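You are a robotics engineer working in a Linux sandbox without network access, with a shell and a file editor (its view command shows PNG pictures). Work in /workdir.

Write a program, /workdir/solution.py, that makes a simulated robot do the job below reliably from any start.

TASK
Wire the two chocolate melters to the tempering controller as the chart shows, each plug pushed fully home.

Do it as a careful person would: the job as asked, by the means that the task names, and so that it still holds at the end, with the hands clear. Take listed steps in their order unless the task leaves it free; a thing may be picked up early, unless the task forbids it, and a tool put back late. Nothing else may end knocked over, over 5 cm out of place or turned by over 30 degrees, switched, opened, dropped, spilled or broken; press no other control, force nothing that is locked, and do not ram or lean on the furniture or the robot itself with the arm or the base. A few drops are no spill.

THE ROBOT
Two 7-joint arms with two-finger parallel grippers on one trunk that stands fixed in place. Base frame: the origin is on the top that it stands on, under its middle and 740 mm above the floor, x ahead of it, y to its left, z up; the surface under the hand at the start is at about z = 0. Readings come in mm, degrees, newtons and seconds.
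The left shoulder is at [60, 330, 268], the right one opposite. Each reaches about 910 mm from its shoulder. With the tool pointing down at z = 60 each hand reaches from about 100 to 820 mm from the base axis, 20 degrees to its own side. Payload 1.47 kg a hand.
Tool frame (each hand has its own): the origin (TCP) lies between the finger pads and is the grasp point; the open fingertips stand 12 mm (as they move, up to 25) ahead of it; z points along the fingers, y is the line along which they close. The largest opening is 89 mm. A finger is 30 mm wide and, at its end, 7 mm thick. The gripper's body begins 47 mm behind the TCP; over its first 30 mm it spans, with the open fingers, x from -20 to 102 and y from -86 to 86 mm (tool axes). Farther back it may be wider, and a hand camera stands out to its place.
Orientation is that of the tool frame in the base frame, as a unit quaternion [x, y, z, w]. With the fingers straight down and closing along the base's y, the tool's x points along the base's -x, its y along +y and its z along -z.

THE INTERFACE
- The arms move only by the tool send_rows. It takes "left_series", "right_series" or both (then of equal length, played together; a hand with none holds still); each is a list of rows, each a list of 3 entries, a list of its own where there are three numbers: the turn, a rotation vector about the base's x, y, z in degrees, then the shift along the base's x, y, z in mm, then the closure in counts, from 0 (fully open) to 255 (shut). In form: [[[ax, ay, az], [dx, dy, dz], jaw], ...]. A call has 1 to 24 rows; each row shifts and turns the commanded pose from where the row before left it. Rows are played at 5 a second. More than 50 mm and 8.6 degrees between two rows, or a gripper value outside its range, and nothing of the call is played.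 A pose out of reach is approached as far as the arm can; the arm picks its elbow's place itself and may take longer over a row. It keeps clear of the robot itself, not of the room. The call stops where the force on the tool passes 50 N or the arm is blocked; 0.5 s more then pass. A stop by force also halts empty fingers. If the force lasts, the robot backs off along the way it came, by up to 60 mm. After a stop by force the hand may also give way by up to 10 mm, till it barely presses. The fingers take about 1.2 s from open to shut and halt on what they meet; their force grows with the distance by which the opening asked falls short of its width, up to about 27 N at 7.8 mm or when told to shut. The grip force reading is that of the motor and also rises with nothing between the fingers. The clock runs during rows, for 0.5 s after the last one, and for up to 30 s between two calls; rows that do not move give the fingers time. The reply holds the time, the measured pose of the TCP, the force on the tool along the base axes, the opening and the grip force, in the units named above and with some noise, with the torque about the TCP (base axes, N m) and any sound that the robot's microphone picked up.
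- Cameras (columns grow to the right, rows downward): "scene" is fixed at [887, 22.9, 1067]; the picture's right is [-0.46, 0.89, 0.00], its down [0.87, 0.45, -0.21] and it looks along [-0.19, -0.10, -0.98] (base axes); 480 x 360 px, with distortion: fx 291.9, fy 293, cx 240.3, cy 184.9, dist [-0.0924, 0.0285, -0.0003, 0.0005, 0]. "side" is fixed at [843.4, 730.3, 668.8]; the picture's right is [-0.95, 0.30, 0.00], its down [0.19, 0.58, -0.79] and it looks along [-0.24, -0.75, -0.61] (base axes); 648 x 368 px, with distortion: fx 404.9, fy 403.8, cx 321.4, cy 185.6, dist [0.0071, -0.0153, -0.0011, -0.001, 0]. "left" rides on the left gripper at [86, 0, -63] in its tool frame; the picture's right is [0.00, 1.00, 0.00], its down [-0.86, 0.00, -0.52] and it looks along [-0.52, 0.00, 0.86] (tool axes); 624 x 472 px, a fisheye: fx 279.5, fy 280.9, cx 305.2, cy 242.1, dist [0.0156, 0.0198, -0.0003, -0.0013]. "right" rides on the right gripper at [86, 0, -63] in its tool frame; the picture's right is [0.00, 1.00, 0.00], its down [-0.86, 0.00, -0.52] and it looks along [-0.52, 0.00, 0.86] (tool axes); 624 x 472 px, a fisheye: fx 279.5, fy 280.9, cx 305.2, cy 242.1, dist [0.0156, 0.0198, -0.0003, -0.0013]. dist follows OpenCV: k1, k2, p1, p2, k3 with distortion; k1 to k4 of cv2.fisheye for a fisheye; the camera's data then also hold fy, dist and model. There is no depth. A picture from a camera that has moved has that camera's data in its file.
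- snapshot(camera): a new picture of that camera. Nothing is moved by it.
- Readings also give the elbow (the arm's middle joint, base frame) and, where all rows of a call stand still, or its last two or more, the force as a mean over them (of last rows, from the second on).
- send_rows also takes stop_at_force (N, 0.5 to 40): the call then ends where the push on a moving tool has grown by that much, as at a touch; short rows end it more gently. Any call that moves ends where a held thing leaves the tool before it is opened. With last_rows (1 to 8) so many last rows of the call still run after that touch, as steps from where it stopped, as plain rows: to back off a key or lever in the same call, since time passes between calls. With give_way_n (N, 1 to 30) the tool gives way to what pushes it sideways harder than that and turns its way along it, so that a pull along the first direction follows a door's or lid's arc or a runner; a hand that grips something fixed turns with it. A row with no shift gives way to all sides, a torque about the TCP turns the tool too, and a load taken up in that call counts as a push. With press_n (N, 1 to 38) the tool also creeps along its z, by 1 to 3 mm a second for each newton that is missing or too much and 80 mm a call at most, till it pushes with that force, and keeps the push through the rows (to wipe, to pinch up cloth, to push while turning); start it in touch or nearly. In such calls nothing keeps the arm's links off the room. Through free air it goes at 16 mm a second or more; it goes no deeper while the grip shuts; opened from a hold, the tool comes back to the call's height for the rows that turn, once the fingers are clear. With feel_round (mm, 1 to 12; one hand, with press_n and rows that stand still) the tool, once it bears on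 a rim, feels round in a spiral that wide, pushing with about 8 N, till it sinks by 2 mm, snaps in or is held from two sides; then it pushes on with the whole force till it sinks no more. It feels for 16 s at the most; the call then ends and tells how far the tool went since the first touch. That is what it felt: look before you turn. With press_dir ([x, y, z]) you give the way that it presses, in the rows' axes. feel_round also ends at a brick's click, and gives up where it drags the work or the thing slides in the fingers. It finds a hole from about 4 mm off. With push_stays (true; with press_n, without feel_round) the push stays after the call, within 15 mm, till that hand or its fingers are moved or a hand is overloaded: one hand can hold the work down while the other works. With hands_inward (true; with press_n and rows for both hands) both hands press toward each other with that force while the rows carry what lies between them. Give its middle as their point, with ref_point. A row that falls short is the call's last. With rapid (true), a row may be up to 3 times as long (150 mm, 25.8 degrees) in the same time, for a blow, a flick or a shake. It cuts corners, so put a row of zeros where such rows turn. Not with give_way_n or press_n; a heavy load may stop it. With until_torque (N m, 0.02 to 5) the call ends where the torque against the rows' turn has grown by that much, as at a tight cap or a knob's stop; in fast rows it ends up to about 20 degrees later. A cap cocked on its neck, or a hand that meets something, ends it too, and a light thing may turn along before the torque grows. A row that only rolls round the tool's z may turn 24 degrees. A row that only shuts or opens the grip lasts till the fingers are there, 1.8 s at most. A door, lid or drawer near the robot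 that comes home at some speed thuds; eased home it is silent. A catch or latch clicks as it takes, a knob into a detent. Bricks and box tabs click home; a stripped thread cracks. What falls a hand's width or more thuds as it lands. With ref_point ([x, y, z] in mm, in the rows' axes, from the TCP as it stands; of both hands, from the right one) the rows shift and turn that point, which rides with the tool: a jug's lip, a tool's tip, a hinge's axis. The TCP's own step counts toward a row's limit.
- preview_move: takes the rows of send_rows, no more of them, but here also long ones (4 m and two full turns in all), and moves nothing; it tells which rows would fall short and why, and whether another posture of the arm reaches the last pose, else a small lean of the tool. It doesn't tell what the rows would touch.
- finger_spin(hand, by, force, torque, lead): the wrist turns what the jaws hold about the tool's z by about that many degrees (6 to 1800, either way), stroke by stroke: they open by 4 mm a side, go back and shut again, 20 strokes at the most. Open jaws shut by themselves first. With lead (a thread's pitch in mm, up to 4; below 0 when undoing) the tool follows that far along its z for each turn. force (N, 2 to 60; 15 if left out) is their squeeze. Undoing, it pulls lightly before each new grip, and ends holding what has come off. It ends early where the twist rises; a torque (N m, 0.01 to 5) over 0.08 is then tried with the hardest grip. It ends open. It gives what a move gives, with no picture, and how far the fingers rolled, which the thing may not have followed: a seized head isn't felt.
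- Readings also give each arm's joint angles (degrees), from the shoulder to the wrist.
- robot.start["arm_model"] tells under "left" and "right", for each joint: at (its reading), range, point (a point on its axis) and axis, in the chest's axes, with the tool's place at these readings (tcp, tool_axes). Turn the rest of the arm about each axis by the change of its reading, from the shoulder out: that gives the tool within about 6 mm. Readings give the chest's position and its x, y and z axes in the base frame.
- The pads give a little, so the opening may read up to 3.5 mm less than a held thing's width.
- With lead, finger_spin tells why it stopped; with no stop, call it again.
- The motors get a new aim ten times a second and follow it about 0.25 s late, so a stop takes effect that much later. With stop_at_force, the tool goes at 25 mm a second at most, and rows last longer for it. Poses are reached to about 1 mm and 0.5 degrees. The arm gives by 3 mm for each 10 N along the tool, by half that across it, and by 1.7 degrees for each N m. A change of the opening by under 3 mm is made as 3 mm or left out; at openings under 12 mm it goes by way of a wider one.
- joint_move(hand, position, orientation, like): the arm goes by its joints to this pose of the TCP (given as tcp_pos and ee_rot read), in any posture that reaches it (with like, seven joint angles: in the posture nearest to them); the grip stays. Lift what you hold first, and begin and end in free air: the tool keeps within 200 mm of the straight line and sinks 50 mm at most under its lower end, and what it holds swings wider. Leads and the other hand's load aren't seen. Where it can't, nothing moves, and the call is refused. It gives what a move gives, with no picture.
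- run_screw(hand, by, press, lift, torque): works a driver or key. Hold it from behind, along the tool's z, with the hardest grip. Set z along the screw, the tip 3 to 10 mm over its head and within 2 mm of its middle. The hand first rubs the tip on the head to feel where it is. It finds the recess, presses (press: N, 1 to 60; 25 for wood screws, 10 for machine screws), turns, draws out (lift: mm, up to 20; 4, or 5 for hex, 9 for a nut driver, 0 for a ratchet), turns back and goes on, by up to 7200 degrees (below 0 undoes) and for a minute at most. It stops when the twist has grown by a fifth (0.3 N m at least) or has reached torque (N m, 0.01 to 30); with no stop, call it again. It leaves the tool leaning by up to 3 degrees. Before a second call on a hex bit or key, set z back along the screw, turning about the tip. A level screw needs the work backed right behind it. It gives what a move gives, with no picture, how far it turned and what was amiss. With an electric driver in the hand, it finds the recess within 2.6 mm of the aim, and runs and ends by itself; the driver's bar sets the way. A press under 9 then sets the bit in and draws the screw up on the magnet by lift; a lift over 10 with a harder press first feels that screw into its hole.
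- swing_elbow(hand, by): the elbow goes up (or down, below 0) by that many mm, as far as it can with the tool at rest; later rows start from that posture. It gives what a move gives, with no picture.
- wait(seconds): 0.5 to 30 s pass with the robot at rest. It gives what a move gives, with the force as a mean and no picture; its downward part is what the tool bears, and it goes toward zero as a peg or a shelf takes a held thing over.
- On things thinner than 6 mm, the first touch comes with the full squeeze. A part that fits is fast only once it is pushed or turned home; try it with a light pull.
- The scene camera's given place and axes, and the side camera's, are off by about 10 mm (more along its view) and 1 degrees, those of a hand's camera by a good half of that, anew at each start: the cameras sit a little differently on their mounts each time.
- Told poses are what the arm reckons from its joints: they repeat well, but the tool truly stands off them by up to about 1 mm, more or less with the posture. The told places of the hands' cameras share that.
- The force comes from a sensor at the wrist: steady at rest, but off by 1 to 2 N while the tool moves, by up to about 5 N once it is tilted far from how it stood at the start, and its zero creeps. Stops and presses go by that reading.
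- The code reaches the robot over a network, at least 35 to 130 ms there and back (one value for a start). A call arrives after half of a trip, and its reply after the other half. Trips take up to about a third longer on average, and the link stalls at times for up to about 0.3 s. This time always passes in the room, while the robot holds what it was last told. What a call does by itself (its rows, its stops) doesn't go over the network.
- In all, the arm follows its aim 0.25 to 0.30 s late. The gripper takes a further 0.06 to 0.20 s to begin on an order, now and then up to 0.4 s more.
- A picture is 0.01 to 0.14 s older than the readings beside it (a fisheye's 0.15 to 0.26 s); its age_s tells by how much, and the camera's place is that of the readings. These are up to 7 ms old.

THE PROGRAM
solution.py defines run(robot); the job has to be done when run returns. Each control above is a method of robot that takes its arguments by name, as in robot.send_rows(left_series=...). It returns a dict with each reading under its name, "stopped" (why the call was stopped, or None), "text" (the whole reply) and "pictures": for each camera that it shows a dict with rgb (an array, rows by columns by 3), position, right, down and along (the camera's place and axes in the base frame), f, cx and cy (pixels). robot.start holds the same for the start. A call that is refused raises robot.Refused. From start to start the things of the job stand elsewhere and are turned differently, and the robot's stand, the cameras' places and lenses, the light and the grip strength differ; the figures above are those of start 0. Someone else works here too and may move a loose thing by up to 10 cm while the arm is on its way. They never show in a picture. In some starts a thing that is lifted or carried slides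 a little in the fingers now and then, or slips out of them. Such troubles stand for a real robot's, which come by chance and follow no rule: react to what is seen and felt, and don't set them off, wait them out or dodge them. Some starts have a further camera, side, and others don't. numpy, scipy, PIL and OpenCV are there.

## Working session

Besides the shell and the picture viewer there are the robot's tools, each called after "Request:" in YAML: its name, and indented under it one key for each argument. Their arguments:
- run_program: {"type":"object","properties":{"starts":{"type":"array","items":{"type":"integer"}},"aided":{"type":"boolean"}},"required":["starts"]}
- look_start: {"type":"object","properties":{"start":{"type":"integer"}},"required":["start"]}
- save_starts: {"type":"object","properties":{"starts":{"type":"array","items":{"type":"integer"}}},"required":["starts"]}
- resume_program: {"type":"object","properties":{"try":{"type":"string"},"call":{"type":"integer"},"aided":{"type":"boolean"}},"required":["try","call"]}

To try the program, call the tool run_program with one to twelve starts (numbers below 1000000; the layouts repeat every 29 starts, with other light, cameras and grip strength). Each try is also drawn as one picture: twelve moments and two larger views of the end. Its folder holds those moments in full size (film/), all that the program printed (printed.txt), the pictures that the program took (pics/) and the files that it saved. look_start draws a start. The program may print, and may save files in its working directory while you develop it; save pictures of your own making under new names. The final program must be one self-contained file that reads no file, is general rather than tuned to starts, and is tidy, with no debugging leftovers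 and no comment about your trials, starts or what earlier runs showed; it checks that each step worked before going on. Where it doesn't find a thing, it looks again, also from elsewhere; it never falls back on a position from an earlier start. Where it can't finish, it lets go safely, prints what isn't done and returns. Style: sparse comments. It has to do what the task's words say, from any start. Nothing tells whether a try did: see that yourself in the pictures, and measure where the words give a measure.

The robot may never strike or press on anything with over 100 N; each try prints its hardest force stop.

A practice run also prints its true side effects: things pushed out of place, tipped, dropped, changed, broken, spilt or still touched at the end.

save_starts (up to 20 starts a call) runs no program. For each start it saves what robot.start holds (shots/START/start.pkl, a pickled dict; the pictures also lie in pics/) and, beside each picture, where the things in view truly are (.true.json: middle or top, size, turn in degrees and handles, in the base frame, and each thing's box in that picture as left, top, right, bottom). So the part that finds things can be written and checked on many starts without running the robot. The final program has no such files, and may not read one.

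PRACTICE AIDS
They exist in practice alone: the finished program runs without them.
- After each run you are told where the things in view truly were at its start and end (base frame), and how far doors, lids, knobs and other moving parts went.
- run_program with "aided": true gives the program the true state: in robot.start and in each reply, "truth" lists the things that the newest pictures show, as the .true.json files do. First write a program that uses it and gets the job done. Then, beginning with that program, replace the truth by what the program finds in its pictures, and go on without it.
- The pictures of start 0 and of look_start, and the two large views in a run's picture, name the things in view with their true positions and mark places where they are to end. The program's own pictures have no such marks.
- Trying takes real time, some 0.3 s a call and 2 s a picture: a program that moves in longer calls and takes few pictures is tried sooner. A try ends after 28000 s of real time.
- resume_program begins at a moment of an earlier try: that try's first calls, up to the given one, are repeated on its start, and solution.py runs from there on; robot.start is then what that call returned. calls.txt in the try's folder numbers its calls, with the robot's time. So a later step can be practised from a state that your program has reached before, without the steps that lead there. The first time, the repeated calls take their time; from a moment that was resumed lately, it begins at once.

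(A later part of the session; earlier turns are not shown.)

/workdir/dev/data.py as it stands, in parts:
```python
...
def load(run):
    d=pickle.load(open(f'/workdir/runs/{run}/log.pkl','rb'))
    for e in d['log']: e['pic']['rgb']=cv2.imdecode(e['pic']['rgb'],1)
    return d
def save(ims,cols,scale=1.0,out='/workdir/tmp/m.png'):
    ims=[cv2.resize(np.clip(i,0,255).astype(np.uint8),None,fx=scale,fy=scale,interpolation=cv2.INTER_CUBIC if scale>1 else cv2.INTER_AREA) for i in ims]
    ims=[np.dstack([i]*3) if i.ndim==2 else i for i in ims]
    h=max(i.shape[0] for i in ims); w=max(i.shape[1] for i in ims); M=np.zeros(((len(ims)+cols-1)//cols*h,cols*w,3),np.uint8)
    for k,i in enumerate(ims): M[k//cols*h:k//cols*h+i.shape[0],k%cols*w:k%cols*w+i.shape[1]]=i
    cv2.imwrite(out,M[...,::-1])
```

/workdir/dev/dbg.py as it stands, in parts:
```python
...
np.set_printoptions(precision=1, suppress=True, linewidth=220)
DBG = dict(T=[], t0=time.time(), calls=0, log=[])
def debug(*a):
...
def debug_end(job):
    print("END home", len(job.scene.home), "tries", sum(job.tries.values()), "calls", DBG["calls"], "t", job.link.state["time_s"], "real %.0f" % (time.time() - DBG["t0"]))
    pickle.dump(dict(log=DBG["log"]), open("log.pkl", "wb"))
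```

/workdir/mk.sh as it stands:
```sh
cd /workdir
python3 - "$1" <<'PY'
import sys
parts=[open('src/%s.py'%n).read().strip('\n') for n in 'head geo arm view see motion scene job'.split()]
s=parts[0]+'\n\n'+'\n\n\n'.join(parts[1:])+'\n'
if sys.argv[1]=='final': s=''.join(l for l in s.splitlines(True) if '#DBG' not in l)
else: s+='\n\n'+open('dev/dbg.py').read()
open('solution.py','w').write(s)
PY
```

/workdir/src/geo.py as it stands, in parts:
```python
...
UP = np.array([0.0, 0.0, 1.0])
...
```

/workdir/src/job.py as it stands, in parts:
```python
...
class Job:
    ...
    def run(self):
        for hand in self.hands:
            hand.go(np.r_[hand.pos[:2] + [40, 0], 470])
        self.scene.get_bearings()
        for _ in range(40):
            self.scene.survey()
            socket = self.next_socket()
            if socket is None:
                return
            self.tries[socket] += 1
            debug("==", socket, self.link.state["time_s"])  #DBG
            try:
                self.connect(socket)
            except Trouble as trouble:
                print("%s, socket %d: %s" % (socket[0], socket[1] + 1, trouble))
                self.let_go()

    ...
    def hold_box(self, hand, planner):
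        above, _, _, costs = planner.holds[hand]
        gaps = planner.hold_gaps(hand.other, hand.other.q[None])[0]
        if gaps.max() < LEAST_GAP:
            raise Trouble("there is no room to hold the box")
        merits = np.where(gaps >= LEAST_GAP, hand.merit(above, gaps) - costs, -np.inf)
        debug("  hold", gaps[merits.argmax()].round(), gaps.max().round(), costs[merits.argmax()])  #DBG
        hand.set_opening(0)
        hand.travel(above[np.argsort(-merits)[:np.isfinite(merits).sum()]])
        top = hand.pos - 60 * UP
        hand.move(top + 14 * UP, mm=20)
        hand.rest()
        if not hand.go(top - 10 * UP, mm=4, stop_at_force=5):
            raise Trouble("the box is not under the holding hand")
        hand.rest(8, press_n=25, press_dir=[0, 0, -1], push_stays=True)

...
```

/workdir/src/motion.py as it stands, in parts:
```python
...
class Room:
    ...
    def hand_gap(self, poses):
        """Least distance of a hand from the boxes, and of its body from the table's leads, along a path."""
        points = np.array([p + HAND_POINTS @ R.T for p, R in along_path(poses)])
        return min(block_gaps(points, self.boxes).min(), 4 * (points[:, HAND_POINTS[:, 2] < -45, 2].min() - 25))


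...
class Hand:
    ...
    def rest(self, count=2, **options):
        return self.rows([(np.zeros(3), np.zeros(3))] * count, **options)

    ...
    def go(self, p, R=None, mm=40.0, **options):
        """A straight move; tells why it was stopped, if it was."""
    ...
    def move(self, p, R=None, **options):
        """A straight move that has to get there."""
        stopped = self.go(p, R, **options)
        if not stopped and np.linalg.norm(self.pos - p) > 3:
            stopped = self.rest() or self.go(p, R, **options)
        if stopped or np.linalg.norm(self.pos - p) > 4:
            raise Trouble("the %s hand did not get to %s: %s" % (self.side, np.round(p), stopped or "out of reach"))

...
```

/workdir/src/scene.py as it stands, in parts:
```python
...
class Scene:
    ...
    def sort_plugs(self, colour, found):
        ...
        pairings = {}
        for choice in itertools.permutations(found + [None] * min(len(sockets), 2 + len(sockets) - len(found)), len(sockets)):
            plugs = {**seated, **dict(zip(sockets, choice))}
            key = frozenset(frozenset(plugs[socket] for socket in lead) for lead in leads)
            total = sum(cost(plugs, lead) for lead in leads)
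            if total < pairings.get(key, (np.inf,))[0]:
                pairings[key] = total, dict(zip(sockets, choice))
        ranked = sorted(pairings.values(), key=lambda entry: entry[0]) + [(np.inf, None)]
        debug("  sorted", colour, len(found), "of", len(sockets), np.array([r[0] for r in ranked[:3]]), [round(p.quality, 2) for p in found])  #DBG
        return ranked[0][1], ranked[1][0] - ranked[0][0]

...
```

```bash
cd /workdir && awk '$1>=59 && $1<=99' runs/014_start0/trace.txt | cut -c1-230; echo; awk '$1>=260 && $1<=316' runs/014_start0/trace.txt | cut -c1-230; for d in runs/011*; do stat -c '%y %n' $d/solution.py $d/printed.txt; done
```

```text
60 joint_move left t78 [540.9, 398.8, 329.4] F[0.2, 0.4, 0.1] w88.8 q[ 122.   -2. -130.   99.   -2.   80.   -7.] {}  []
61 send_rows right t81 [630.2, -269.3, 254.9] F[-0.2, 0.2, 0.1] w27.5 q[ 34.  19. -33.  93.  10.  68.  -1.] {}  []
62 joint_move right t82 [602.7, -267.8, 418.9] F[0.2, 0.0, -0.5] w27.5 q[ 61.  -1. -53.  93.  -2.  69.   9.] {}  []
63 joint_move right t84 [618.6, -290.5, 360.5] F[0.8, 0.0, -0.1] w27.5 q[112. -23. -96.  92. -18.  71.  20.] {}  []
64 joint_move right t86 [603.4, -226.5, 107.1] F[0.4, 0.0, 0.1] w27.5 q[ 149.  -44. -126.   92.  -33.   73.   31.] {}  []
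65 send_rows right t86 [603.0, -226.9, 107.4] F[0.0, -0.3, 0.0] w27.5 q[ 149.  -44. -126.   92.  -33.   73.   31.] {}  []
68 send_rows right t89 [593.3, -225.9, 60.5] F[0.4, 0.4, 0.9] w27.5 q[ 149.  -47. -127.   97.  -37.   67.   32.] {}  []
69 send_rows right t91 [588.7, -227.2, 27.9] F[0.3, 0.1, -0.3] w27.5 q[ 149.  -50. -129.   98.  -40.   64.   34.] {'stop_at_force': 6}  []
70 send_rows right t92 [588.4, -227.0, 27.9] F[0.1, 0.3, 0.2] w14.8 q[ 149.  -50. -129.   98.  -40.   64.   34.] {}  []
71 send_rows right t93 [588.4, -227.0, 27.8] F[0.1, 0.4, 0.4] w14.8 q[ 149.  -50. -129.   98.  -40.   64.   34.] {}  []
72 send_rows right t97 [603.3, -226.3, 107.8] F[0.4, -0.2, 0.0] w14.8 q[ 149.  -45. -125.   92.  -34.   73.   30.] {'stop_at_force': 8}  []
73 send_rows right t102 [569.0, -104.7, 109.3] F[-0.1, -0.4, 0.0] w14.8 q[ 160.  -46. -124.   92.  -34.   72.   43.] {'stop_at_force': 8}  []
74 send_rows right t105 [548.9, -106.5, 66.6] F[0.2, -0.2, -0.2] w14.8 q[ 159.  -46. -125.   99.  -35.   65.   45.] {'stop_at_force': 6}  []
75 send_rows left t108 [540.2, 400.5, 330.5] F[-0.2, -0.1, 0.0] w0.0 q[ 122.   -2. -130.   99.   -1.   80.   -7.] {}  []
76 joint_move left t109 [391.0, -61.0, 185.1] F[-0.4, -0.1, 0.3] w0.0 q[138.  -0. -94. 132.  40.  32.  15.] {}  []
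77 send_rows left t110 [391.3, -61.3, 138.5] F[-0.2, 0.0, 0.3] w0.0 q[ 156.  -15. -110.  136.   22.   19.   25.] {}  []
78 send_rows left t111 [391.2, -61.1, 138.8] F[-0.3, -0.1, 0.1] w0.0 q[ 156.  -15. -109.  136.   22.   19.   25.] {}  []
79 send_rows left t113 [391.6, -61.4, 126.9] F[-0.8, 0.0, 2.4] w0.0 q[ 159.  -17. -112.  136.   20.   17.   26.] {'stop_at_force': 5} stopped in row 5 (left hand): the force on the tool passed its limit at 50 N (the readings are f
80 send_rows left t115 [393.7, -60.4, 125.8] F[-6.0, 11.3, 25.0] w1.2 q[ 159.  -17. -113.  136.   19.   17.   26.] {'press_n': 25}  []
81 send_rows right t116 [549.2, -105.1, 66.7] F[0.2, -0.1, 0.0] w14.8 q[ 159.  -46. -125.   99.  -35.   65.   45.] {}  []
82 send_rows right t117 [549.1, -105.1, 66.7] F[0.1, -0.1, 0.0] w14.8 q[ 159.  -46. -125.   99.  -35.   65.   45.] {}  []
83 send_rows right t118 [539.1, -106.1, 65.5] F[0.1, -1.0, -0.4] w14.8 q[ 158.  -45. -124.  102.  -35.   64.   46.] {'stop_at_force': 3} stopped in row 6 (right hand): the force on the tool changed by as much as was asked; the com
84 send_rows right t136 [530.3, -105.6, 66.1] F[0.9, -0.4, 0.0] w14.8 q[ 157.  -44. -123.  104.  -37.   64.   48.] {'press_n': 6, 'feel_round': 7} stopped in row 3 (right hand): it sank and bears again, or is held from two sides; 
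85 send_rows right t137 [530.3, -105.6, 66.1] F[0.5, -0.3, 0.0] w14.8 q[ 157.  -44. -123.  104.  -37.   64.   48.] {}  []
86 send_rows right t138 [530.3, -105.6, 66.1] F[0.3, 0.0, 0.1] w14.8 q[ 157.  -44. -123.  104.  -37.   64.   48.] {}  []
87 send_rows right t139 [530.3, -105.6, 66.3] F[0.5, 0.2, 0.1] w29.5 q[ 157.  -44. -123.  104.  -37.   64.   48.] {}  []
88 send_rows right t140 [538.2, -106.1, 111.2] F[0.0, -0.1, 0.5] w29.5 q[ 156.  -42. -120.  101.  -34.   69.   47.] {}  []
89 send_rows left t142 [391.5, -61.0, 180.4] F[-0.3, 0.3, 0.1] w0.0 q[139.  -6. -93. 133.  31.  28.  20.] {}  []
90 send_rows right t143 [538.3, -105.7, 189.1] F[0.3, -0.7, -0.2] w29.5 q[ 153.  -37. -114.   95.  -30.   79.   44.] {}  []
91 send_rows left t145 [391.4, -61.0, 180.2] F[-0.4, 0.0, 0.0] w88.8 q[139.  -6. -94. 133.  31.  28.  20.] {}  []
92 send_rows right t147 [538.5, -105.5, 190.2] F[0.2, 0.0, 0.3] w88.5 q[ 153.  -37. -114.   95.  -30.   79.   44.] {}  []
93 joint_move left t148 [594.0, 203.5, 295.1] F[-0.2, -0.2, 0.0] w88.8 q[ 117.    1. -108.  113.   15.   50.   28.] {}  []
94 joint_move left t150 [631.2, 209.6, 255.1] F[-0.3, 0.2, 0.2] w88.8 q[ 151.  -26. -128.   89.  -23.   72.   26.] {}  []
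97 joint_move right t152 [631.4, -270.3, 255.3] F[0.9, 0.3, 0.1] w88.5 q[ 139.  -28. -120.   91.  -26.   72.   22.] {}  []

261 joint_move left t436 [540.0, 400.8, 329.4] F[-0.9, -0.4, 0.1] w88.5 q[ 122.   -2. -129.   99.   -1.   80.   -8.] {}  []
262 send_rows right t437 [630.5, -269.8, 255.1] F[-0.5, -0.2, -0.1] w28.0 q[ 9. 16. -3. 93.  0. 67.  6.] {}  []
263 joint_move right t439 [599.3, -1.0, 107.4] F[-0.4, 0.5, -0.6] w28.0 q[26. 33.  7. 94. -7. 46. 14.] {}  []
264 send_rows right t439 [600.4, -2.3, 107.1] F[-0.1, 0.2, -0.2] w28.0 q[26. 33.  7. 95. -7. 44. 14.] {}  []
267 send_rows right t444 [600.6, -2.0, 156.9] F[0.1, 0.1, -0.5] w28.0 q[26. 29.  7. 92. -6. 51. 13.] {}  []
268 joint_move left t446 [540.0, 400.7, 330.0] F[-0.7, -0.1, 0.0] w88.5 q[ 121.   -2. -129.   99.   -1.   80.   -8.] {}  []
269 send_rows right t447 [600.7, -2.0, 157.4] F[0.3, 0.0, -0.4] w40.0 q[26. 29.  7. 92. -6. 51. 13.] {}  []
270 joint_move right t448 [611.9, 7.3, 107.7] F[0.0, 0.0, -0.4] w40.0 q[ 26.  36.   8.  89. -12.  49.  34.] {}  []
271 send_rows right t449 [611.2, 5.9, 106.6] F[-0.2, 0.1, 0.0] w40.0 q[ 26.  36.   8.  89. -11.  48.  34.] {}  []
274 send_rows right t451 [617.6, 7.2, 59.8] F[-0.3, 0.1, -0.5] w40.0 q[ 26.  42.   8.  88. -12.  44.  35.] {}  []
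275 send_rows right t453 [622.1, 8.5, 28.0] F[-0.3, 0.0, -0.4] w40.0 q[ 26.  45.   7.  87. -13.  41.  35.] {'stop_at_force': 6}  []
276 send_rows right t455 [622.7, 8.0, 29.7] F[0.8, -0.8, 1.8] w6.8 q[ 26.  45.   7.  87. -13.  41.  35.] {}  []
277 send_rows right t456 [622.7, 8.1, 29.6] F[0.3, -0.7, 2.2] w6.8 q[ 26.  45.   7.  87. -13.  41.  35.] {}  []
278 send_rows right t457 [622.7, 8.1, 28.4] F[-0.1, -0.2, -0.4] w30.0 q[ 26.  46.   7.  87. -13.  41.  35.] {}  []
279 send_rows right t459 [622.5, 8.4, 190.3] F[-0.2, 0.0, -0.6] w30.0 q[ 26.  33.   9.  79. -10.  61.  32.] {}  []
280 send_rows right t461 [622.6, 8.9, 191.3] F[-0.2, 0.0, -0.6] w88.5 q[ 26.  33.   9.  79. -10.  61.  32.] {}  []
281 joint_move left t462 [631.2, 210.0, 255.5] F[-0.7, 0.0, 0.2] w88.5 q[ 146.  -31. -119.   89.  -29.   74.   30.] {}  []
284 joint_move right t466 [631.2, -268.0, 254.8] F[0.0, -0.3, -0.1] w88.5 q[10. 16. -4. 93.  1. 67.  6.] {}  []
287 joint_move left t472 [540.8, 399.8, 329.4] F[-0.7, -0.3, 0.0] w88.5 q[ 122.   -2. -129.   99.   -2.   80.   -7.] {}  []
288 send_rows right t475 [630.8, -270.1, 255.5] F[-0.2, 0.2, -0.3] w28.0 q[10. 16. -4. 93.  1. 67.  5.] {}  []
289 joint_move right t476 [610.2, 5.6, 106.4] F[-0.2, -0.4, -0.3] w28.0 q[28. 44.  4. 74. -2. 66. 19.] {}  []
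290 send_rows right t477 [611.3, 5.6, 107.6] F[0.4, -0.1, -0.5] w28.0 q[28. 44.  4. 72. -2. 66. 19.] {}  []
293 send_rows right t481 [611.1, 6.3, 157.4] F[-0.4, 0.2, -0.3] w28.0 q[28. 42.  5. 68. -2. 73. 19.] {}  []
294 joint_move left t483 [540.6, 400.1, 329.6] F[-1.1, -0.1, -0.1] w88.5 q[ 122.   -2. -129.   99.   -2.   80.   -7.] {}  []
295 joint_move right t484 [573.2, 45.5, 156.9] F[-0.1, -0.1, -0.6] w28.0 q[29. 40. 11. 72. -6. 72. 23.] {}  []
296 joint_move right t486 [657.5, 19.4, 204.4] F[-0.6, 0.5, -0.4] w28.0 q[ 31.  28.   0.  92. -11.  36.  26.] {}  []
297 joint_move right t487 [582.7, -2.2, 107.0] F[0.2, 0.1, 0.0] w28.0 q[ 24.  31.  11.  98. -12.  44.  27.] {}  []
298 send_rows right t488 [582.5, -1.6, 107.1] F[0.0, -0.1, -0.2] w28.0 q[ 23.  31.  11.  98. -12.  44.  26.] {}  []
301 send_rows right t490 [587.5, -0.7, 60.6] F[-0.3, 0.2, -0.3] w28.0 q[ 24.  36.  10.  98. -13.  40.  27.] {}  []
302 send_rows right t492 [593.2, 0.5, 28.5] F[0.0, 0.2, -0.5] w28.0 q[ 24.  40.   9.  96. -14.  37.  27.] {'stop_at_force': 6}  []
303 send_rows right t493 [593.2, 0.5, 28.6] F[-0.5, 0.3, -0.2] w14.8 q[ 24.  40.  10.  96. -14.  37.  27.] {}  []
304 send_rows right t494 [593.2, 0.5, 28.6] F[-0.6, 0.3, 0.0] w14.8 q[ 24.  40.  10.  96. -14.  37.  27.] {}  []
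305 send_rows right t498 [582.7, -1.6, 107.0] F[-0.5, -0.2, -3.1] w14.8 q[ 24.  31.  11.  98. -12.  44.  26.] {'stop_at_force': 8}  []
306 send_rows right t501 [572.2, 38.8, 99.4] F[-0.7, -2.8, -2.6] w14.8 q[28. 39. 10. 84. -9. 57. 35.] {'stop_at_force': 8} stopped in row 6 (right hand): the force on the tool changed by as much as was asked; the commanded pose no
307 send_rows right t502 [571.8, 39.7, 99.4] F[-0.4, -0.1, -0.4] w29.5 q[28. 39. 10. 84. -9. 57. 36.] {}  []
308 send_rows right t503 [570.9, 39.5, 190.0] F[-0.3, -0.1, -0.2] w29.5 q[28. 34. 11. 78. -8. 69. 34.] {}  []
309 send_rows right t505 [571.0, 39.7, 190.3] F[-0.2, 0.1, -0.1] w88.5 q[28. 34. 11. 77. -8. 69. 34.] {}  []
310 joint_move left t506 [631.3, 210.0, 254.9] F[-0.8, -0.2, -0.1] w88.5 q[ 146.  -31. -119.   89.  -30.   74.   30.] {}  []
313 joint_move right t509 [630.8, -270.7, 255.2] F[-0.4, -0.2, -0.3] w88.5 q[ 9. 16. -4. 93.  1. 67.  5.] {}  []
316 joint_move right t518 [539.4, -458.3, 330.5] F[-0.5, -0.4, -0.3] w88.5 q[ -3.   3. -12.  96.   1.  80. -15.] {}  []
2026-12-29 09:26:56.296589148 +0000 runs/011_start20/solution.py
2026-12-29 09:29:03.240562626 +0000 runs/011_start20/printed.txt
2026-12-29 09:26:27.944655259 +0000 runs/011_start21/solution.py
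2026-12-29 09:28:40.836563632 +0000 runs/011_start21/printed.txt
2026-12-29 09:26:27.972950633 +0000 runs/011_start24/solution.py
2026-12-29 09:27:13.000567576 +0000 runs/011_start24/printed.txt
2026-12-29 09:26:27.839120771 +0000 runs/011_start25/solution.py
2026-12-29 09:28:47.228563345 +0000 runs/011_start25/printed.txt
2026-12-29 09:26:55.361169763 +0000 runs/011_start28/solution.py
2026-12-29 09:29:07.616562429 +0000 runs/011_start28/printed.txt
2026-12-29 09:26:27.839120771 +0000 runs/011_start3/solution.py
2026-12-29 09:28:34.532563915 +0000 runs/011_start3/printed.txt
```

```bash
cd /workdir && cat > dev/shows.py <<'EOF'
import sys,pickle,cv2,numpy as np
# usage: shows.py run out cols scale [crop x0,y0,x1,y1] calls...
run=sys.argv[1]; log=pickle.load(open(f'/workdir/runs/{run}/log.pkl','rb'))['log']
if len(sys.argv)==2: print([(e['call'],e['side'][0]) for e in log]); sys.exit()
cols=int(sys.argv[2]); scale=float(sys.argv[3]); crop=[int(v) for v in sys.argv[4].split(',')] if ',' in sys.argv[4] else None
ims=[]
for c in map(int,sys.argv[5 if crop else 4:]):
    e=min(log,key=lambda e:abs(e['call']-c)); im=cv2.imdecode(e['pic']['rgb'],1)[...,::-1].copy()
    if crop: im=im[crop[1]:crop[3],crop[0]:crop[2]]
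    im=cv2.resize(im,None,fx=scale,fy=scale,interpolation=cv2.INTER_CUBIC)
    cv2.putText(im,'%d %s'%(e['call'],e['side']),(4,16),0,0.5,(0,255,0),1); ims.append(im)
while len(ims)%cols: ims.append(ims[0]*0)
cv2.imwrite('/workdir/tmp/m.png',np.vstack([np.hstack(ims[k:k+cols]) for k in range(0,len(ims),cols)]))
EOF
python3 dev/shows.py 014_start0; rm -f tmp/m.png; python3 dev/shows.py 014_start0 3 1.5 160,60,460,340 203 266 273 292 300 315
```

```text
[(8, 'l'), (14, 'r'), (18, 'l'), (21, 'r'), (27, 'l'), (30, 'l'), (34, 'l'), (37, 'l'), (41, 'r'), (44, 'r'), (48, 'r'), (51, 'r'), (56, 'l'), (59, 'r'), (67, 'r'), (96, 'l'), (99, 'r'), (105, 'r'), (147, 'l'), (150, 'r'), (158, 'r'), (201, 'l'), (204, 'r'), (212, 'l'), (257, 'l'), (260, 'r'), (266, 'r'), (273, 'r'), (283, 'l'), (286, 'r'), (292, 'r'), (300, 'r'), (312, 'l'), (315, 'r'), (321, 'l'), (357, 'l'), (360, 'r'), (367, 'l'), (411, 'l'), (414, 'r'), (420, 'r'), (427, 'r'), (440, 'l'), (443, 'r'), (449, 'r'), (493, 'l'), (496, 'r'), (502, 'l'), (539, 'l'), (542, 'r')]
```

View /workdir/tmp/m.png

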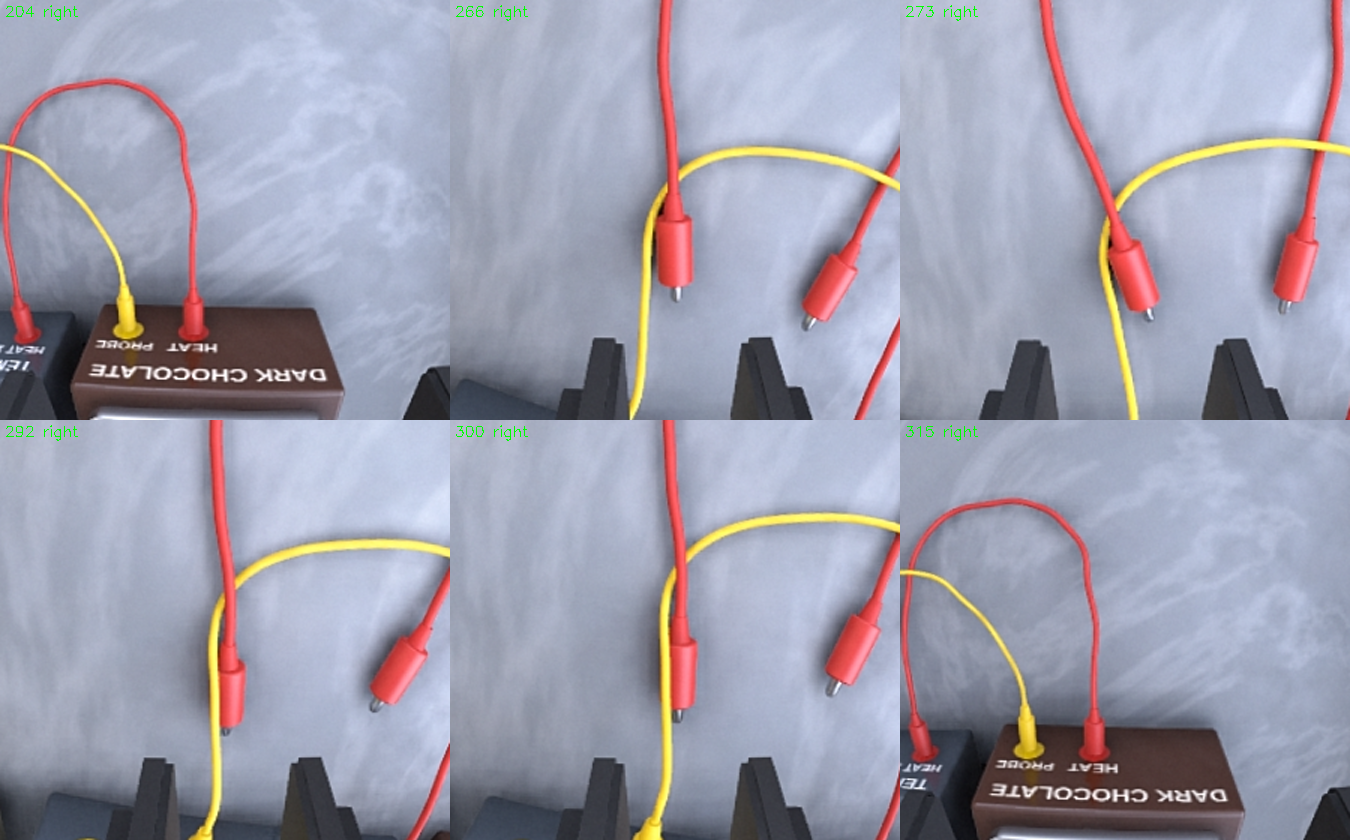

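```bash
cd /workdir && python3 - <<'EOF'
import re
s=open('src/job.py').read()
s=s.replace("""        hand.move(top + 14 * UP, mm=20)
        hand.rest()
        if not hand.go(top - 10 * UP, mm=4, stop_at_force=5):""","""        hand.move(top + 8 * UP, mm=20)
        hand.rest()
        if not hand.go(top - 8 * UP, mm=1.2, stop_at_force=4):""")
s=s.replace("""        for hand in self.hands:
            if hand.jaw == 255 and hand.width > 2 or hand.pos[2] < 100:
""","""        for hand in self.hands:
            if hand.jaw == 255 and hand.width > 8 and self.room.hand_gap([(hand.pos, hand.rot), (hand.pos * [1, 1, 0] + 36 * UP, hand.rot)]) > 2:
                hand.go(hand.pos * [1, 1, 0] + 36 * UP, mm=5, stop_at_force=5)
            if hand.jaw == 255 and hand.width > 2 or hand.pos[2] < 100:
""")
open('src/job.py','w').write(s)
d=open('dev/dbg.py').read()
d=d.replace('DBG = dict(T=[]','''def print(*a):
    open("debug.txt", "a").write(" ".join(map(str, a)) + "\\n")
DBG = dict(T=[]''')
d=d.replace('''    pickle.dump(dict(log''','''    import builtins; builtins.print("END home", len(job.scene.home), "tries", sum(job.tries.values()), "real %.0f" % (time.time() - DBG["t0"]))
    pickle.dump(dict(log''')
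open('dev/dbg.py','w').write(d)
s=open('src/scene.py').read()
s=s.replace("[round(p.quality, 2) for p in found]","[int(100 * p.quality) for p in found]")
open('src/scene.py','w').write(s)
EOF
bash mk.sh dev && python3 -c "import solution"
```

```text
(no output)
```

Request:
run_program:
  starts: [30,34,35,36,37,38,39,40]
  aided: true

```text
start 30: the program ran to its end; ended at 1328 s after 700 calls; force stops 0; side effects: none; picture: runs/015_start30/film.png
truly, at the start (base frame, mm): red heater lead middle [720.0, -134.0, 4.0]; red plug middle [591.0, -185.0, 8.0], turned 79.0 degrees; red plug middle [623.0, -38.0, 7.0], turned 78.0 degrees; yellow probe lead middle [813.0, 311.0, 0.0]; yellow plug middle [731.0, 199.0, 6.0], turned 112.0 degrees; yellow plug middle [676.0, 336.0, 6.0], turned 112.0 degrees; red heater lead middle [672.0, -391.0, 3.0]; red plug middle [541.0, -435.0, 8.0], turned 75.0 degrees; red plug middle [579.0, -290.0, 8.0], turned 75.0 degrees; yellow probe lead middle [677.0, -80.0, 2.0]; yellow plug middle [539.0, -89.0, 6.0], turned 62.0 degrees; yellow plug middle [610.0, 43.0, 6.0], turned 62.0 degrees; brown melter middle [420.0, -260.0, 65.0], turned 90.0 degrees; wiring chart middle [245.0, 34.0, 190.0], turned 88.0 degrees; tempering controller middle [411.0, -23.0, 52.0], turned 89.0 degrees; cream melter middle [434.0, 203.0, 65.0], turned 91.0 degrees
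truly, at the end (base frame, mm): red heater lead middle [620.0, 37.0, 20.0]; red plug middle [494.0, -51.0, 44.0], turned 89.0 degrees; red plug middle [531.0, 141.0, 45.0], turned 89.0 degrees; yellow probe lead middle [813.0, 311.0, 0.0]; yellow plug middle [731.0, 199.0, 6.0], turned 112.0 degrees; yellow plug middle [676.0, 336.0, 6.0], turned 112.0 degrees; red heater lead middle [601.0, -110.0, 30.0]; red plug middle [515.0, -247.0, 46.0], turned 93.0 degrees; red plug middle [631.0, -19.0, 12.0], turned 82.0 degrees; yellow probe lead middle [610.0, -91.0, 16.0]; yellow plug middle [513.0, -196.0, 45.0], turned 90.0 degrees; yellow plug middle [492.0, 1.0, 45.0], turned 89.0 degrees; cream melter middle [434.0, 203.0, 65.0], turned 91.0 degrees; brown melter middle [420.0, -260.0, 65.0], turned 90.0 degrees; tempering controller middle [410.0, -24.0, 52.0], turned 89.0 degrees; wiring chart middle [245.0, 34.0, 190.0], turned 88.0 degrees
END home 5 tries 32 real 3300

start 34: the program ran to its end; ended at 3742 s after 1551 calls; force stops 12, the hardest at 83 N; side effects: melt controller was pushed out of place; picture: runs/015_start34/film.png
truly, at the start (base frame, mm): red heater lead middle [725.0, -99.0, 3.0]; red plug middle [665.0, -223.0, 8.0], turned 121.0 degrees; red plug middle [587.0, -95.0, 8.0], turned 121.0 degrees; yellow probe lead middle [721.0, 233.0, 3.0]; yellow plug middle [578.0, 231.0, 6.0], turned 70.0 degrees; yellow plug middle [660.0, 354.0, 6.0], turned 57.0 degrees; red heater lead middle [651.0, -413.0, 3.0]; red plug middle [514.0, -422.0, 8.0], turned 61.0 degrees; red plug middle [587.0, -291.0, 8.0], turned 61.0 degrees; yellow probe lead middle [710.0, 90.0, 3.0]; yellow plug middle [607.0, -14.0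, 6.0], turned 102.0 degrees; yellow plug middle [588.0, 136.0, 6.0], turned 109.0 degrees; wiring chart middle [231.0, 13.0, 190.0], turned 93.0 degrees; cream melter middle [438.0, 206.0, 65.0], turned 94.0 degrees; tempering controller middle [449.0, -37.0, 52.0], turned 95.0 degrees; brown melter middle [431.0, -280.0, 65.0], turned 99.0 degrees
truly, at the end (base frame, mm): red heater lead middle [805.0, -23.0, 5.0]; red plug middle [760.0, -238.0, 8.0], turned 170.0 degrees; red plug middle [776.0, 188.0, 8.0], turned 27.0 degrees; yellow probe lead middle [683.0, 324.0, 36.0]; yellow plug middle [682.0, 311.0, 47.0], turned -23.0 degrees; yellow plug middle [518.0, 310.0, 45.0], turned 118.0 degrees; red heater lead middle [713.0, -257.0, 6.0]; red plug middle [640.0, -360.0, 8.0], turned 115.0 degrees; red plug middle [591.0, -277.0, 8.0], turned 132.0 degrees; yellow probe lead middle [801.0, 173.0, 55.0]; yellow plug middle [725.0, -9.0, 45.0], turned 109.0 degrees; yellow plug middle [730.0, 292.0, 51.0], turned 157.0 degrees; tempering controller middle [723.0, 206.0, 60.0], turned 158.0 degrees; cream melter middle [431.0, 278.0, 65.0], turned 118.0 degrees; brown melter middle [656.0, -99.0, 65.0], turned 108.0 degrees
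END home 1 tries 40 real 8601

start 35: the program ran to its end; ended at 1730 s after 912 calls; force stops 3, the hardest at 55 N; side effects: none; picture: runs/015_start35/film.png
truly, at the start (base frame, mm): red heater lead middle [764.0, -129.0, 3.0]; red plug middle [649.0, -203.0, 8.0], turned 90.0 degrees; red plug middle [650.0, -53.0, 8.0], turned 90.0 degrees; yellow probe lead middle [679.0, 337.0, 2.0]; yellow plug middle [577.0, 243.0, 6.0], turned 100.0 degrees; yellow plug middle [551.0, 390.0, 6.0], turned 100.0 degrees; red heater lead middle [648.0, -423.0, 3.0]; red plug middle [513.0, -444.0, 8.0], turned 66.0 degrees; red plug middle [574.0, -308.0, 8.0], turned 66.0 degrees; yellow probe lead middle [680.0, 24.0, 2.0]; yellow plug middle [552.0, -45.0, 6.0], turned 82.0 degrees; yellow plug middle [573.0, 103.0, 6.0], turned 82.0 degrees; brown melter middle [444.0, -250.0, 65.0], turned 88.0 degrees; wiring chart middle [252.0, -18.0, 190.0], turned 91.0 degrees; tempering controller middle [436.0, -19.0, 52.0], turned 90.0 degrees; cream melter middle [433.0, 217.0, 65.0], turned 83.0 degrees
truly, at the end (base frame, mm): red heater lead middle [622.0, 35.0, 21.0]; red plug middle [522.0, -44.0, 45.0], turned 90.0 degrees; red plug middle [500.0, 125.0, 44.0], turned 77.0 degrees; yellow probe lead middle [576.0, 88.0, 36.0]; yellow plug middle [518.0, 60.0, 45.0], turned 90.0 degrees; yellow plug middle [511.0, 176.0, 45.0], turned 77.0 degrees; red heater lead middle [671.0, -128.0, 14.0]; red plug middle [539.0, -241.0, 44.0], turned 88.0 degrees; red plug middle [602.0, 3.0, 9.0], turned 85.0 degrees; yellow probe lead middle [612.0, -61.0, 30.0]; yellow plug middle [539.0, -189.0, 45.0], turned 88.0 degrees; yellow plug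 middle [519.0, 8.0, 45.0], turned 90.0 degrees; brown melter middle [444.0, -249.0, 65.0], turned 87.0 degrees; cream melter middle [423.0, 209.0, 65.0], turned 76.0 degrees; tempering controller middle [436.0, -19.0, 52.0], turned 91.0 degrees
END home 7 tries 24 real 4808

start 36: the program ran to its end; ended at 1028 s after 587 calls; force stops 1, the hardest at 50 N; side effects: none; picture: runs/015_start36/film.png
truly, at the start (base frame, mm): red heater lead middle [745.0, -177.0, 3.0]; red plug middle [610.0, -203.0, 8.0], turned 68.0 degrees; red plug middle [666.0, -64.0, 8.0], turned 68.0 degrees; yellow probe lead middle [745.0, 245.0, 3.0]; yellow plug middle [606.0, 248.0, 6.0], turned 59.0 degrees; yellow plug middle [687.0, 372.0, 6.0], turned 54.0 degrees; red heater lead middle [695.0, -315.0, 3.0]; red plug middle [624.0, -432.0, 8.0], turned 116.0 degrees; red plug middle [559.0, -297.0, 8.0], turned 116.0 degrees; yellow probe lead middle [727.0, 113.0, 3.0]; yellow plug middle [634.0, 5.0, 6.0], turned 109.0 degrees; yellow plug middle [597.0, 148.0, 6.0], turned 108.0 degrees; brown melter middle [425.0, -261.0, 65.0], turned 94.0 degrees; wiring chart middle [229.0, -26.0, 190.0], turned 88.0 degrees; tempering controller middle [441.0, -15.0, 52.0], turned 92.0 degrees; cream melter middle [442.0, 226.0, 65.0], turned 78.0 degrees
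truly, at the end (base frame, mm): red heater lead middle [626.0, 34.0, 22.0]; red plug middle [518.0, -33.0, 45.0], turned 93.0 degrees; red plug middle [519.0, 144.0, 45.0], turned 78.0 degrees; yellow probe lead middle [603.0, 94.0, 21.0]; yellow plug middle [506.0, 71.0, 45.0], turned 95.0 degrees; yellow plug middle [527.0, 195.0, 45.0], turned 78.0 degrees; red heater lead middle [622.0, -129.0, 22.0]; red plug middle [518.0, -241.0, 44.0], turned 95.0 degrees; red plug middle [523.0, -83.0, 44.0], turned 97.0 degrees; yellow probe lead middle [604.0, -59.0, 20.0]; yellow plug middle [511.0, -190.0, 45.0], turned 95.0 degrees; yellow plug middle [512.0, 19.0, 45.0], turned 95.0 degrees; cream melter middle [440.0, 227.0, 65.0], turned 78.0 degrees; brown melter middle [424.0, -261.0, 65.0], turned 94.0 degrees; tempering controller middle [431.0, -14.0, 52.0], turned 95.0 degrees
END home 8 tries 11 real 3343

start 37: the program ran to its end; ended at 995 s after 551 calls; force stops 1, the hardest at 50 N; side effects: none; picture: runs/015_start37/film.png
truly, at the start (base frame, mm): red heater lead middle [804.0, -103.0, 3.0]; red plug middle [679.0, -158.0, 8.0], turned 81.0 degrees; red plug middle [702.0, -10.0, 8.0], turned 80.0 degrees; yellow probe lead middle [761.0, 286.0, 2.0]; yellow plug middle [651.0, 200.0, 6.0], turned 96.0 degrees; yellow plug middle [636.0, 349.0, 6.0], turned 96.0 degrees; red heater lead middle [763.0, -307.0, 3.0]; red plug middle [647.0, -380.0, 8.0], turned 89.0 degrees; red plug middle [649.0, -230.0, 8.0], turned 89.0 degrees; yellow probe lead middle [795.0, 42.0, 3.0]; yellow plug middle [723.0, -96.0, 6.0], turned 124.0 degrees; yellow plug middle [666.0, 64.0, 6.0], turned 122.0 degrees; wiring chart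 middle [291.0, -15.0, 190.0], turned 94.0 degrees; brown melter middle [484.0, -303.0, 65.0], turned 95.0 degrees; tempering controller middle [480.0, -75.0, 52.0], turned 90.0 degrees; cream melter middle [493.0, 156.0, 65.0], turned 87.0 degrees
truly, at the end (base frame, mm): red heater lead middle [683.0, -14.0, 19.0]; red plug middle [564.0, -100.0, 44.0], turned 90.0 degrees; red plug middle [586.0, 87.0, 45.0], turned 87.0 degrees; yellow probe lead middle [681.0, 41.0, 23.0]; yellow plug middle [560.0, 4.0, 45.0], turned 90.0 degrees; yellow plug middle [586.0, 139.0, 45.0], turned 87.0 degrees; red heater lead middle [665.0, -176.0, 22.0]; red plug middle [577.0, -282.0, 44.0], turned 97.0 degrees; red plug middle [565.0, -152.0, 44.0], turned 90.0 degrees; yellow probe lead middle [674.0, -121.0, 24.0]; yellow plug middle [569.0, -231.0, 45.0], turned 95.0 degrees; yellow plug middle [560.0, -48.0, 45.0], turned 91.0 degrees; cream melter middle [493.0, 156.0, 65.0], turned 87.0 degrees; brown melter middle [484.0, -303.0, 65.0], turned 95.0 degrees; tempering controller middle [478.0, -75.0, 52.0], turned 91.0 degrees; wiring chart middle [291.0, -15.0, 190.0], turned 94.0 degrees
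END home 8 tries 11 real 3058

start 38: the program ran to its end; ended at 2868 s after 1415 calls; force stops 0; side effects: none; picture: runs/015_start38/film.png
truly, at the start (base frame, mm): red heater lead middle [700.0, 25.0, 3.0]; red plug middle [618.0, -77.0, 8.0], turned 112.0 degrees; red plug middle [561.0, 62.0, 8.0], turned 112.0 degrees; yellow probe lead middle [757.0, 240.0, 3.0]; yellow plug middle [626.0, 190.0, 6.0], turned 78.0 degrees; yellow plug middle [657.0, 337.0, 6.0], turned 78.0 degrees; red heater lead middle [713.0, -190.0, 3.0]; red plug middle [609.0, -280.0, 8.0], turned 98.0 degrees; red plug middle [588.0, -132.0, 8.0], turned 98.0 degrees; yellow probe lead middle [752.0, 163.0, 2.0]; yellow plug middle [629.0, 98.0, 6.0], turned 85.0 degrees; yellow plug middle [642.0, 247.0, 6.0], turned 85.0 degrees; wiring chart middle [243.0, 88.0, 190.0], turned 90.0 degrees; brown melter middle [441.0, -163.0, 65.0], turned 95.0 degrees; cream melter middle [417.0, 316.0, 65.0], turned 89.0 degrees; tempering controller middle [434.0, 80.0, 52.0], turned 93.0 degrees
truly, at the end (base frame, mm): red heater lead middle [614.0, 106.0, 33.0]; red plug middle [572.0, 59.0, 44.0], turned 94.0 degrees; red plug middle [514.0, 243.0, 44.0], turned 82.0 degrees; yellow probe lead middle [630.0, 194.0, 30.0]; yellow plug middle [559.0, 163.0, 45.0], turned 96.0 degrees; yellow plug middle [510.0, 297.0, 45.0], turned 87.0 degrees; red heater lead middle [713.0, -4.0, 56.0]; red plug middle [650.0, -64.0, 56.0], turned 130.0 degrees; red plug middle [580.0, 9.0, 45.0], turned 98.0 degrees; yellow probe lead middle [622.0, 18.0, 32.0]; yellow plug middle [655.0, -113.0, 6.0], turned 66.0 degrees; yellow plug middle [565.0, 111.0, 45.0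], turned 96.0 degrees; brown melter middle [582.0, -138.0, 69.0], turned 131.0 degrees; cream melter middle [417.0, 314.0, 65.0], turned 87.0 degrees; tempering controller middle [485.0, 77.0, 52.0], turned 96.0 degrees
END home 4 tries 40 real 6854

start 39: the program ran to its end; ended at 1158 s after 650 calls; force stops 1, the hardest at 52 N; side effects: none; picture: runs/015_start39/film.png
truly, at the start (base frame, mm): red heater lead middle [728.0, -104.0, 3.0]; red plug middle [611.0, -176.0, 8.0], turned 88.0 degrees; red plug middle [615.0, -26.0, 8.0], turned 88.0 degrees; yellow probe lead middle [760.0, 358.0, 2.0]; yellow plug middle [654.0, 267.0, 6.0], turned 98.0 degrees; yellow plug middle [633.0, 415.0, 6.0], turned 98.0 degrees; red heater lead middle [772.0, -287.0, 3.0]; red plug middle [673.0, -382.0, 8.0], turned 101.0 degrees; red plug middle [645.0, -235.0, 8.0], turned 101.0 degrees; yellow probe lead middle [744.0, 193.0, 2.0]; yellow plug middle [664.0, 79.0, 6.0], turned 112.0 degrees; yellow plug middle [607.0, 218.0, 6.0], turned 112.0 degrees; wiring chart middle [245.0, 23.0, 190.0], turned 93.0 degrees; brown melter middle [424.0, -210.0, 65.0], turned 91.0 degrees; cream melter middle [454.0, 279.0, 65.0], turned 79.0 degrees; tempering controller middle [439.0, 20.0, 52.0], turned 96.0 degrees
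truly, at the end (base frame, mm): red heater lead middle [632.0, 82.0, 18.0]; red plug middle [527.0, -3.0, 44.0], turned 92.0 degrees; red plug middle [531.0, 196.0, 45.0], turned 77.0 degrees; yellow probe lead middle [637.0, 144.0, 21.0]; yellow plug middle [516.0, 101.0, 45.0], turned 93.0 degrees; yellow plug middle [540.0, 248.0, 45.0], turned 78.0 degrees; red heater lead middle [636.0, -121.0, 21.0]; red plug middle [518.0, -196.0, 45.0], turned 90.0 degrees; red plug middle [530.0, -55.0, 45.0], turned 93.0 degrees; yellow probe lead middle [612.0, -12.0, 21.0]; yellow plug middle [514.0, -144.0, 45.0], turned 92.0 degrees; yellow plug middle [520.0, 49.0, 45.0], turned 94.0 degrees; cream melter middle [452.0, 279.0, 65.0], turned 78.0 degrees; brown melter middle [423.0, -210.0, 65.0], turned 91.0 degrees; tempering controller middle [439.0, 18.0, 52.0], turned 94.0 degrees
END home 8 tries 14 real 3423

start 40: the program ran to its end; ended at 1140 s after 661 calls; force stops 0; side effects: none; picture: runs/015_start40/film.png
truly, at the start (base frame, mm): red heater lead middle [703.0, -164.0, 3.0]; red plug middle [567.0, -179.0, 8.0], turned 63.0 degrees; red plug middle [634.0, -45.0, 8.0], turned 63.0 degrees; yellow probe lead middle [726.0, 327.0, 3.0]; yellow plug middle [679.0, 196.0, 6.0], turned 128.0 degrees; yellow plug middle [587.0, 315.0, 6.0], turned 128.0 degrees; red heater lead middle [798.0, -375.0, 2.0]; red plug middle [661.0, -370.0, 8.0], turned 55.0 degrees; red plug middle [747.0, -248.0, 8.0], turned 55.0 degrees; yellow probe lead middle [708.0, 167.0, 2.0]; yellow plug middle [609.0, 70.0, 6.0], turned 102.0 degrees; yellow plug middle [578.0, 216.0, 6.0], turned 102.0 degrees; wiring chart middle [234.0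, 46.0, 190.0], turned 92.0 degrees; brown melter middle [420.0, -260.0, 65.0], turned 90.0 degrees; cream melter middle [445.0, 202.0, 65.0], turned 92.0 degrees; tempering controller middle [445.0, -31.0, 52.0], turned 95.0 degrees
truly, at the end (base frame, mm): red heater lead middle [649.0, 40.0, 30.0]; red plug middle [546.0, -20.0, 44.0], turned 104.0 degrees; red plug middle [543.0, 141.0, 44.0], turned 90.0 degrees; yellow probe lead middle [677.0, 138.0, 18.0]; yellow plug middle [591.0, 62.0, 49.0], turned 89.0 degrees; yellow plug middle [538.0, 193.0, 45.0], turned 93.0 degrees; red heater lead middle [648.0, -141.0, 20.0]; red plug middle [517.0, -223.0, 45.0], turned 98.0 degrees; red plug middle [560.0, -70.0, 44.0], turned 105.0 degrees; yellow probe lead middle [601.0, -15.0, 36.0]; yellow plug middle [507.0, -171.0, 45.0], turned 99.0 degrees; yellow plug middle [530.0, 30.0, 45.0], turned 107.0 degrees; cream melter middle [445.0, 202.0, 65.0], turned 92.0 degrees; brown melter middle [425.0, -249.0, 65.0], turned 99.0 degrees; tempering controller middle [457.0, -17.0, 52.0], turned 105.0 degrees
END home 6 tries 24 real 3139
```

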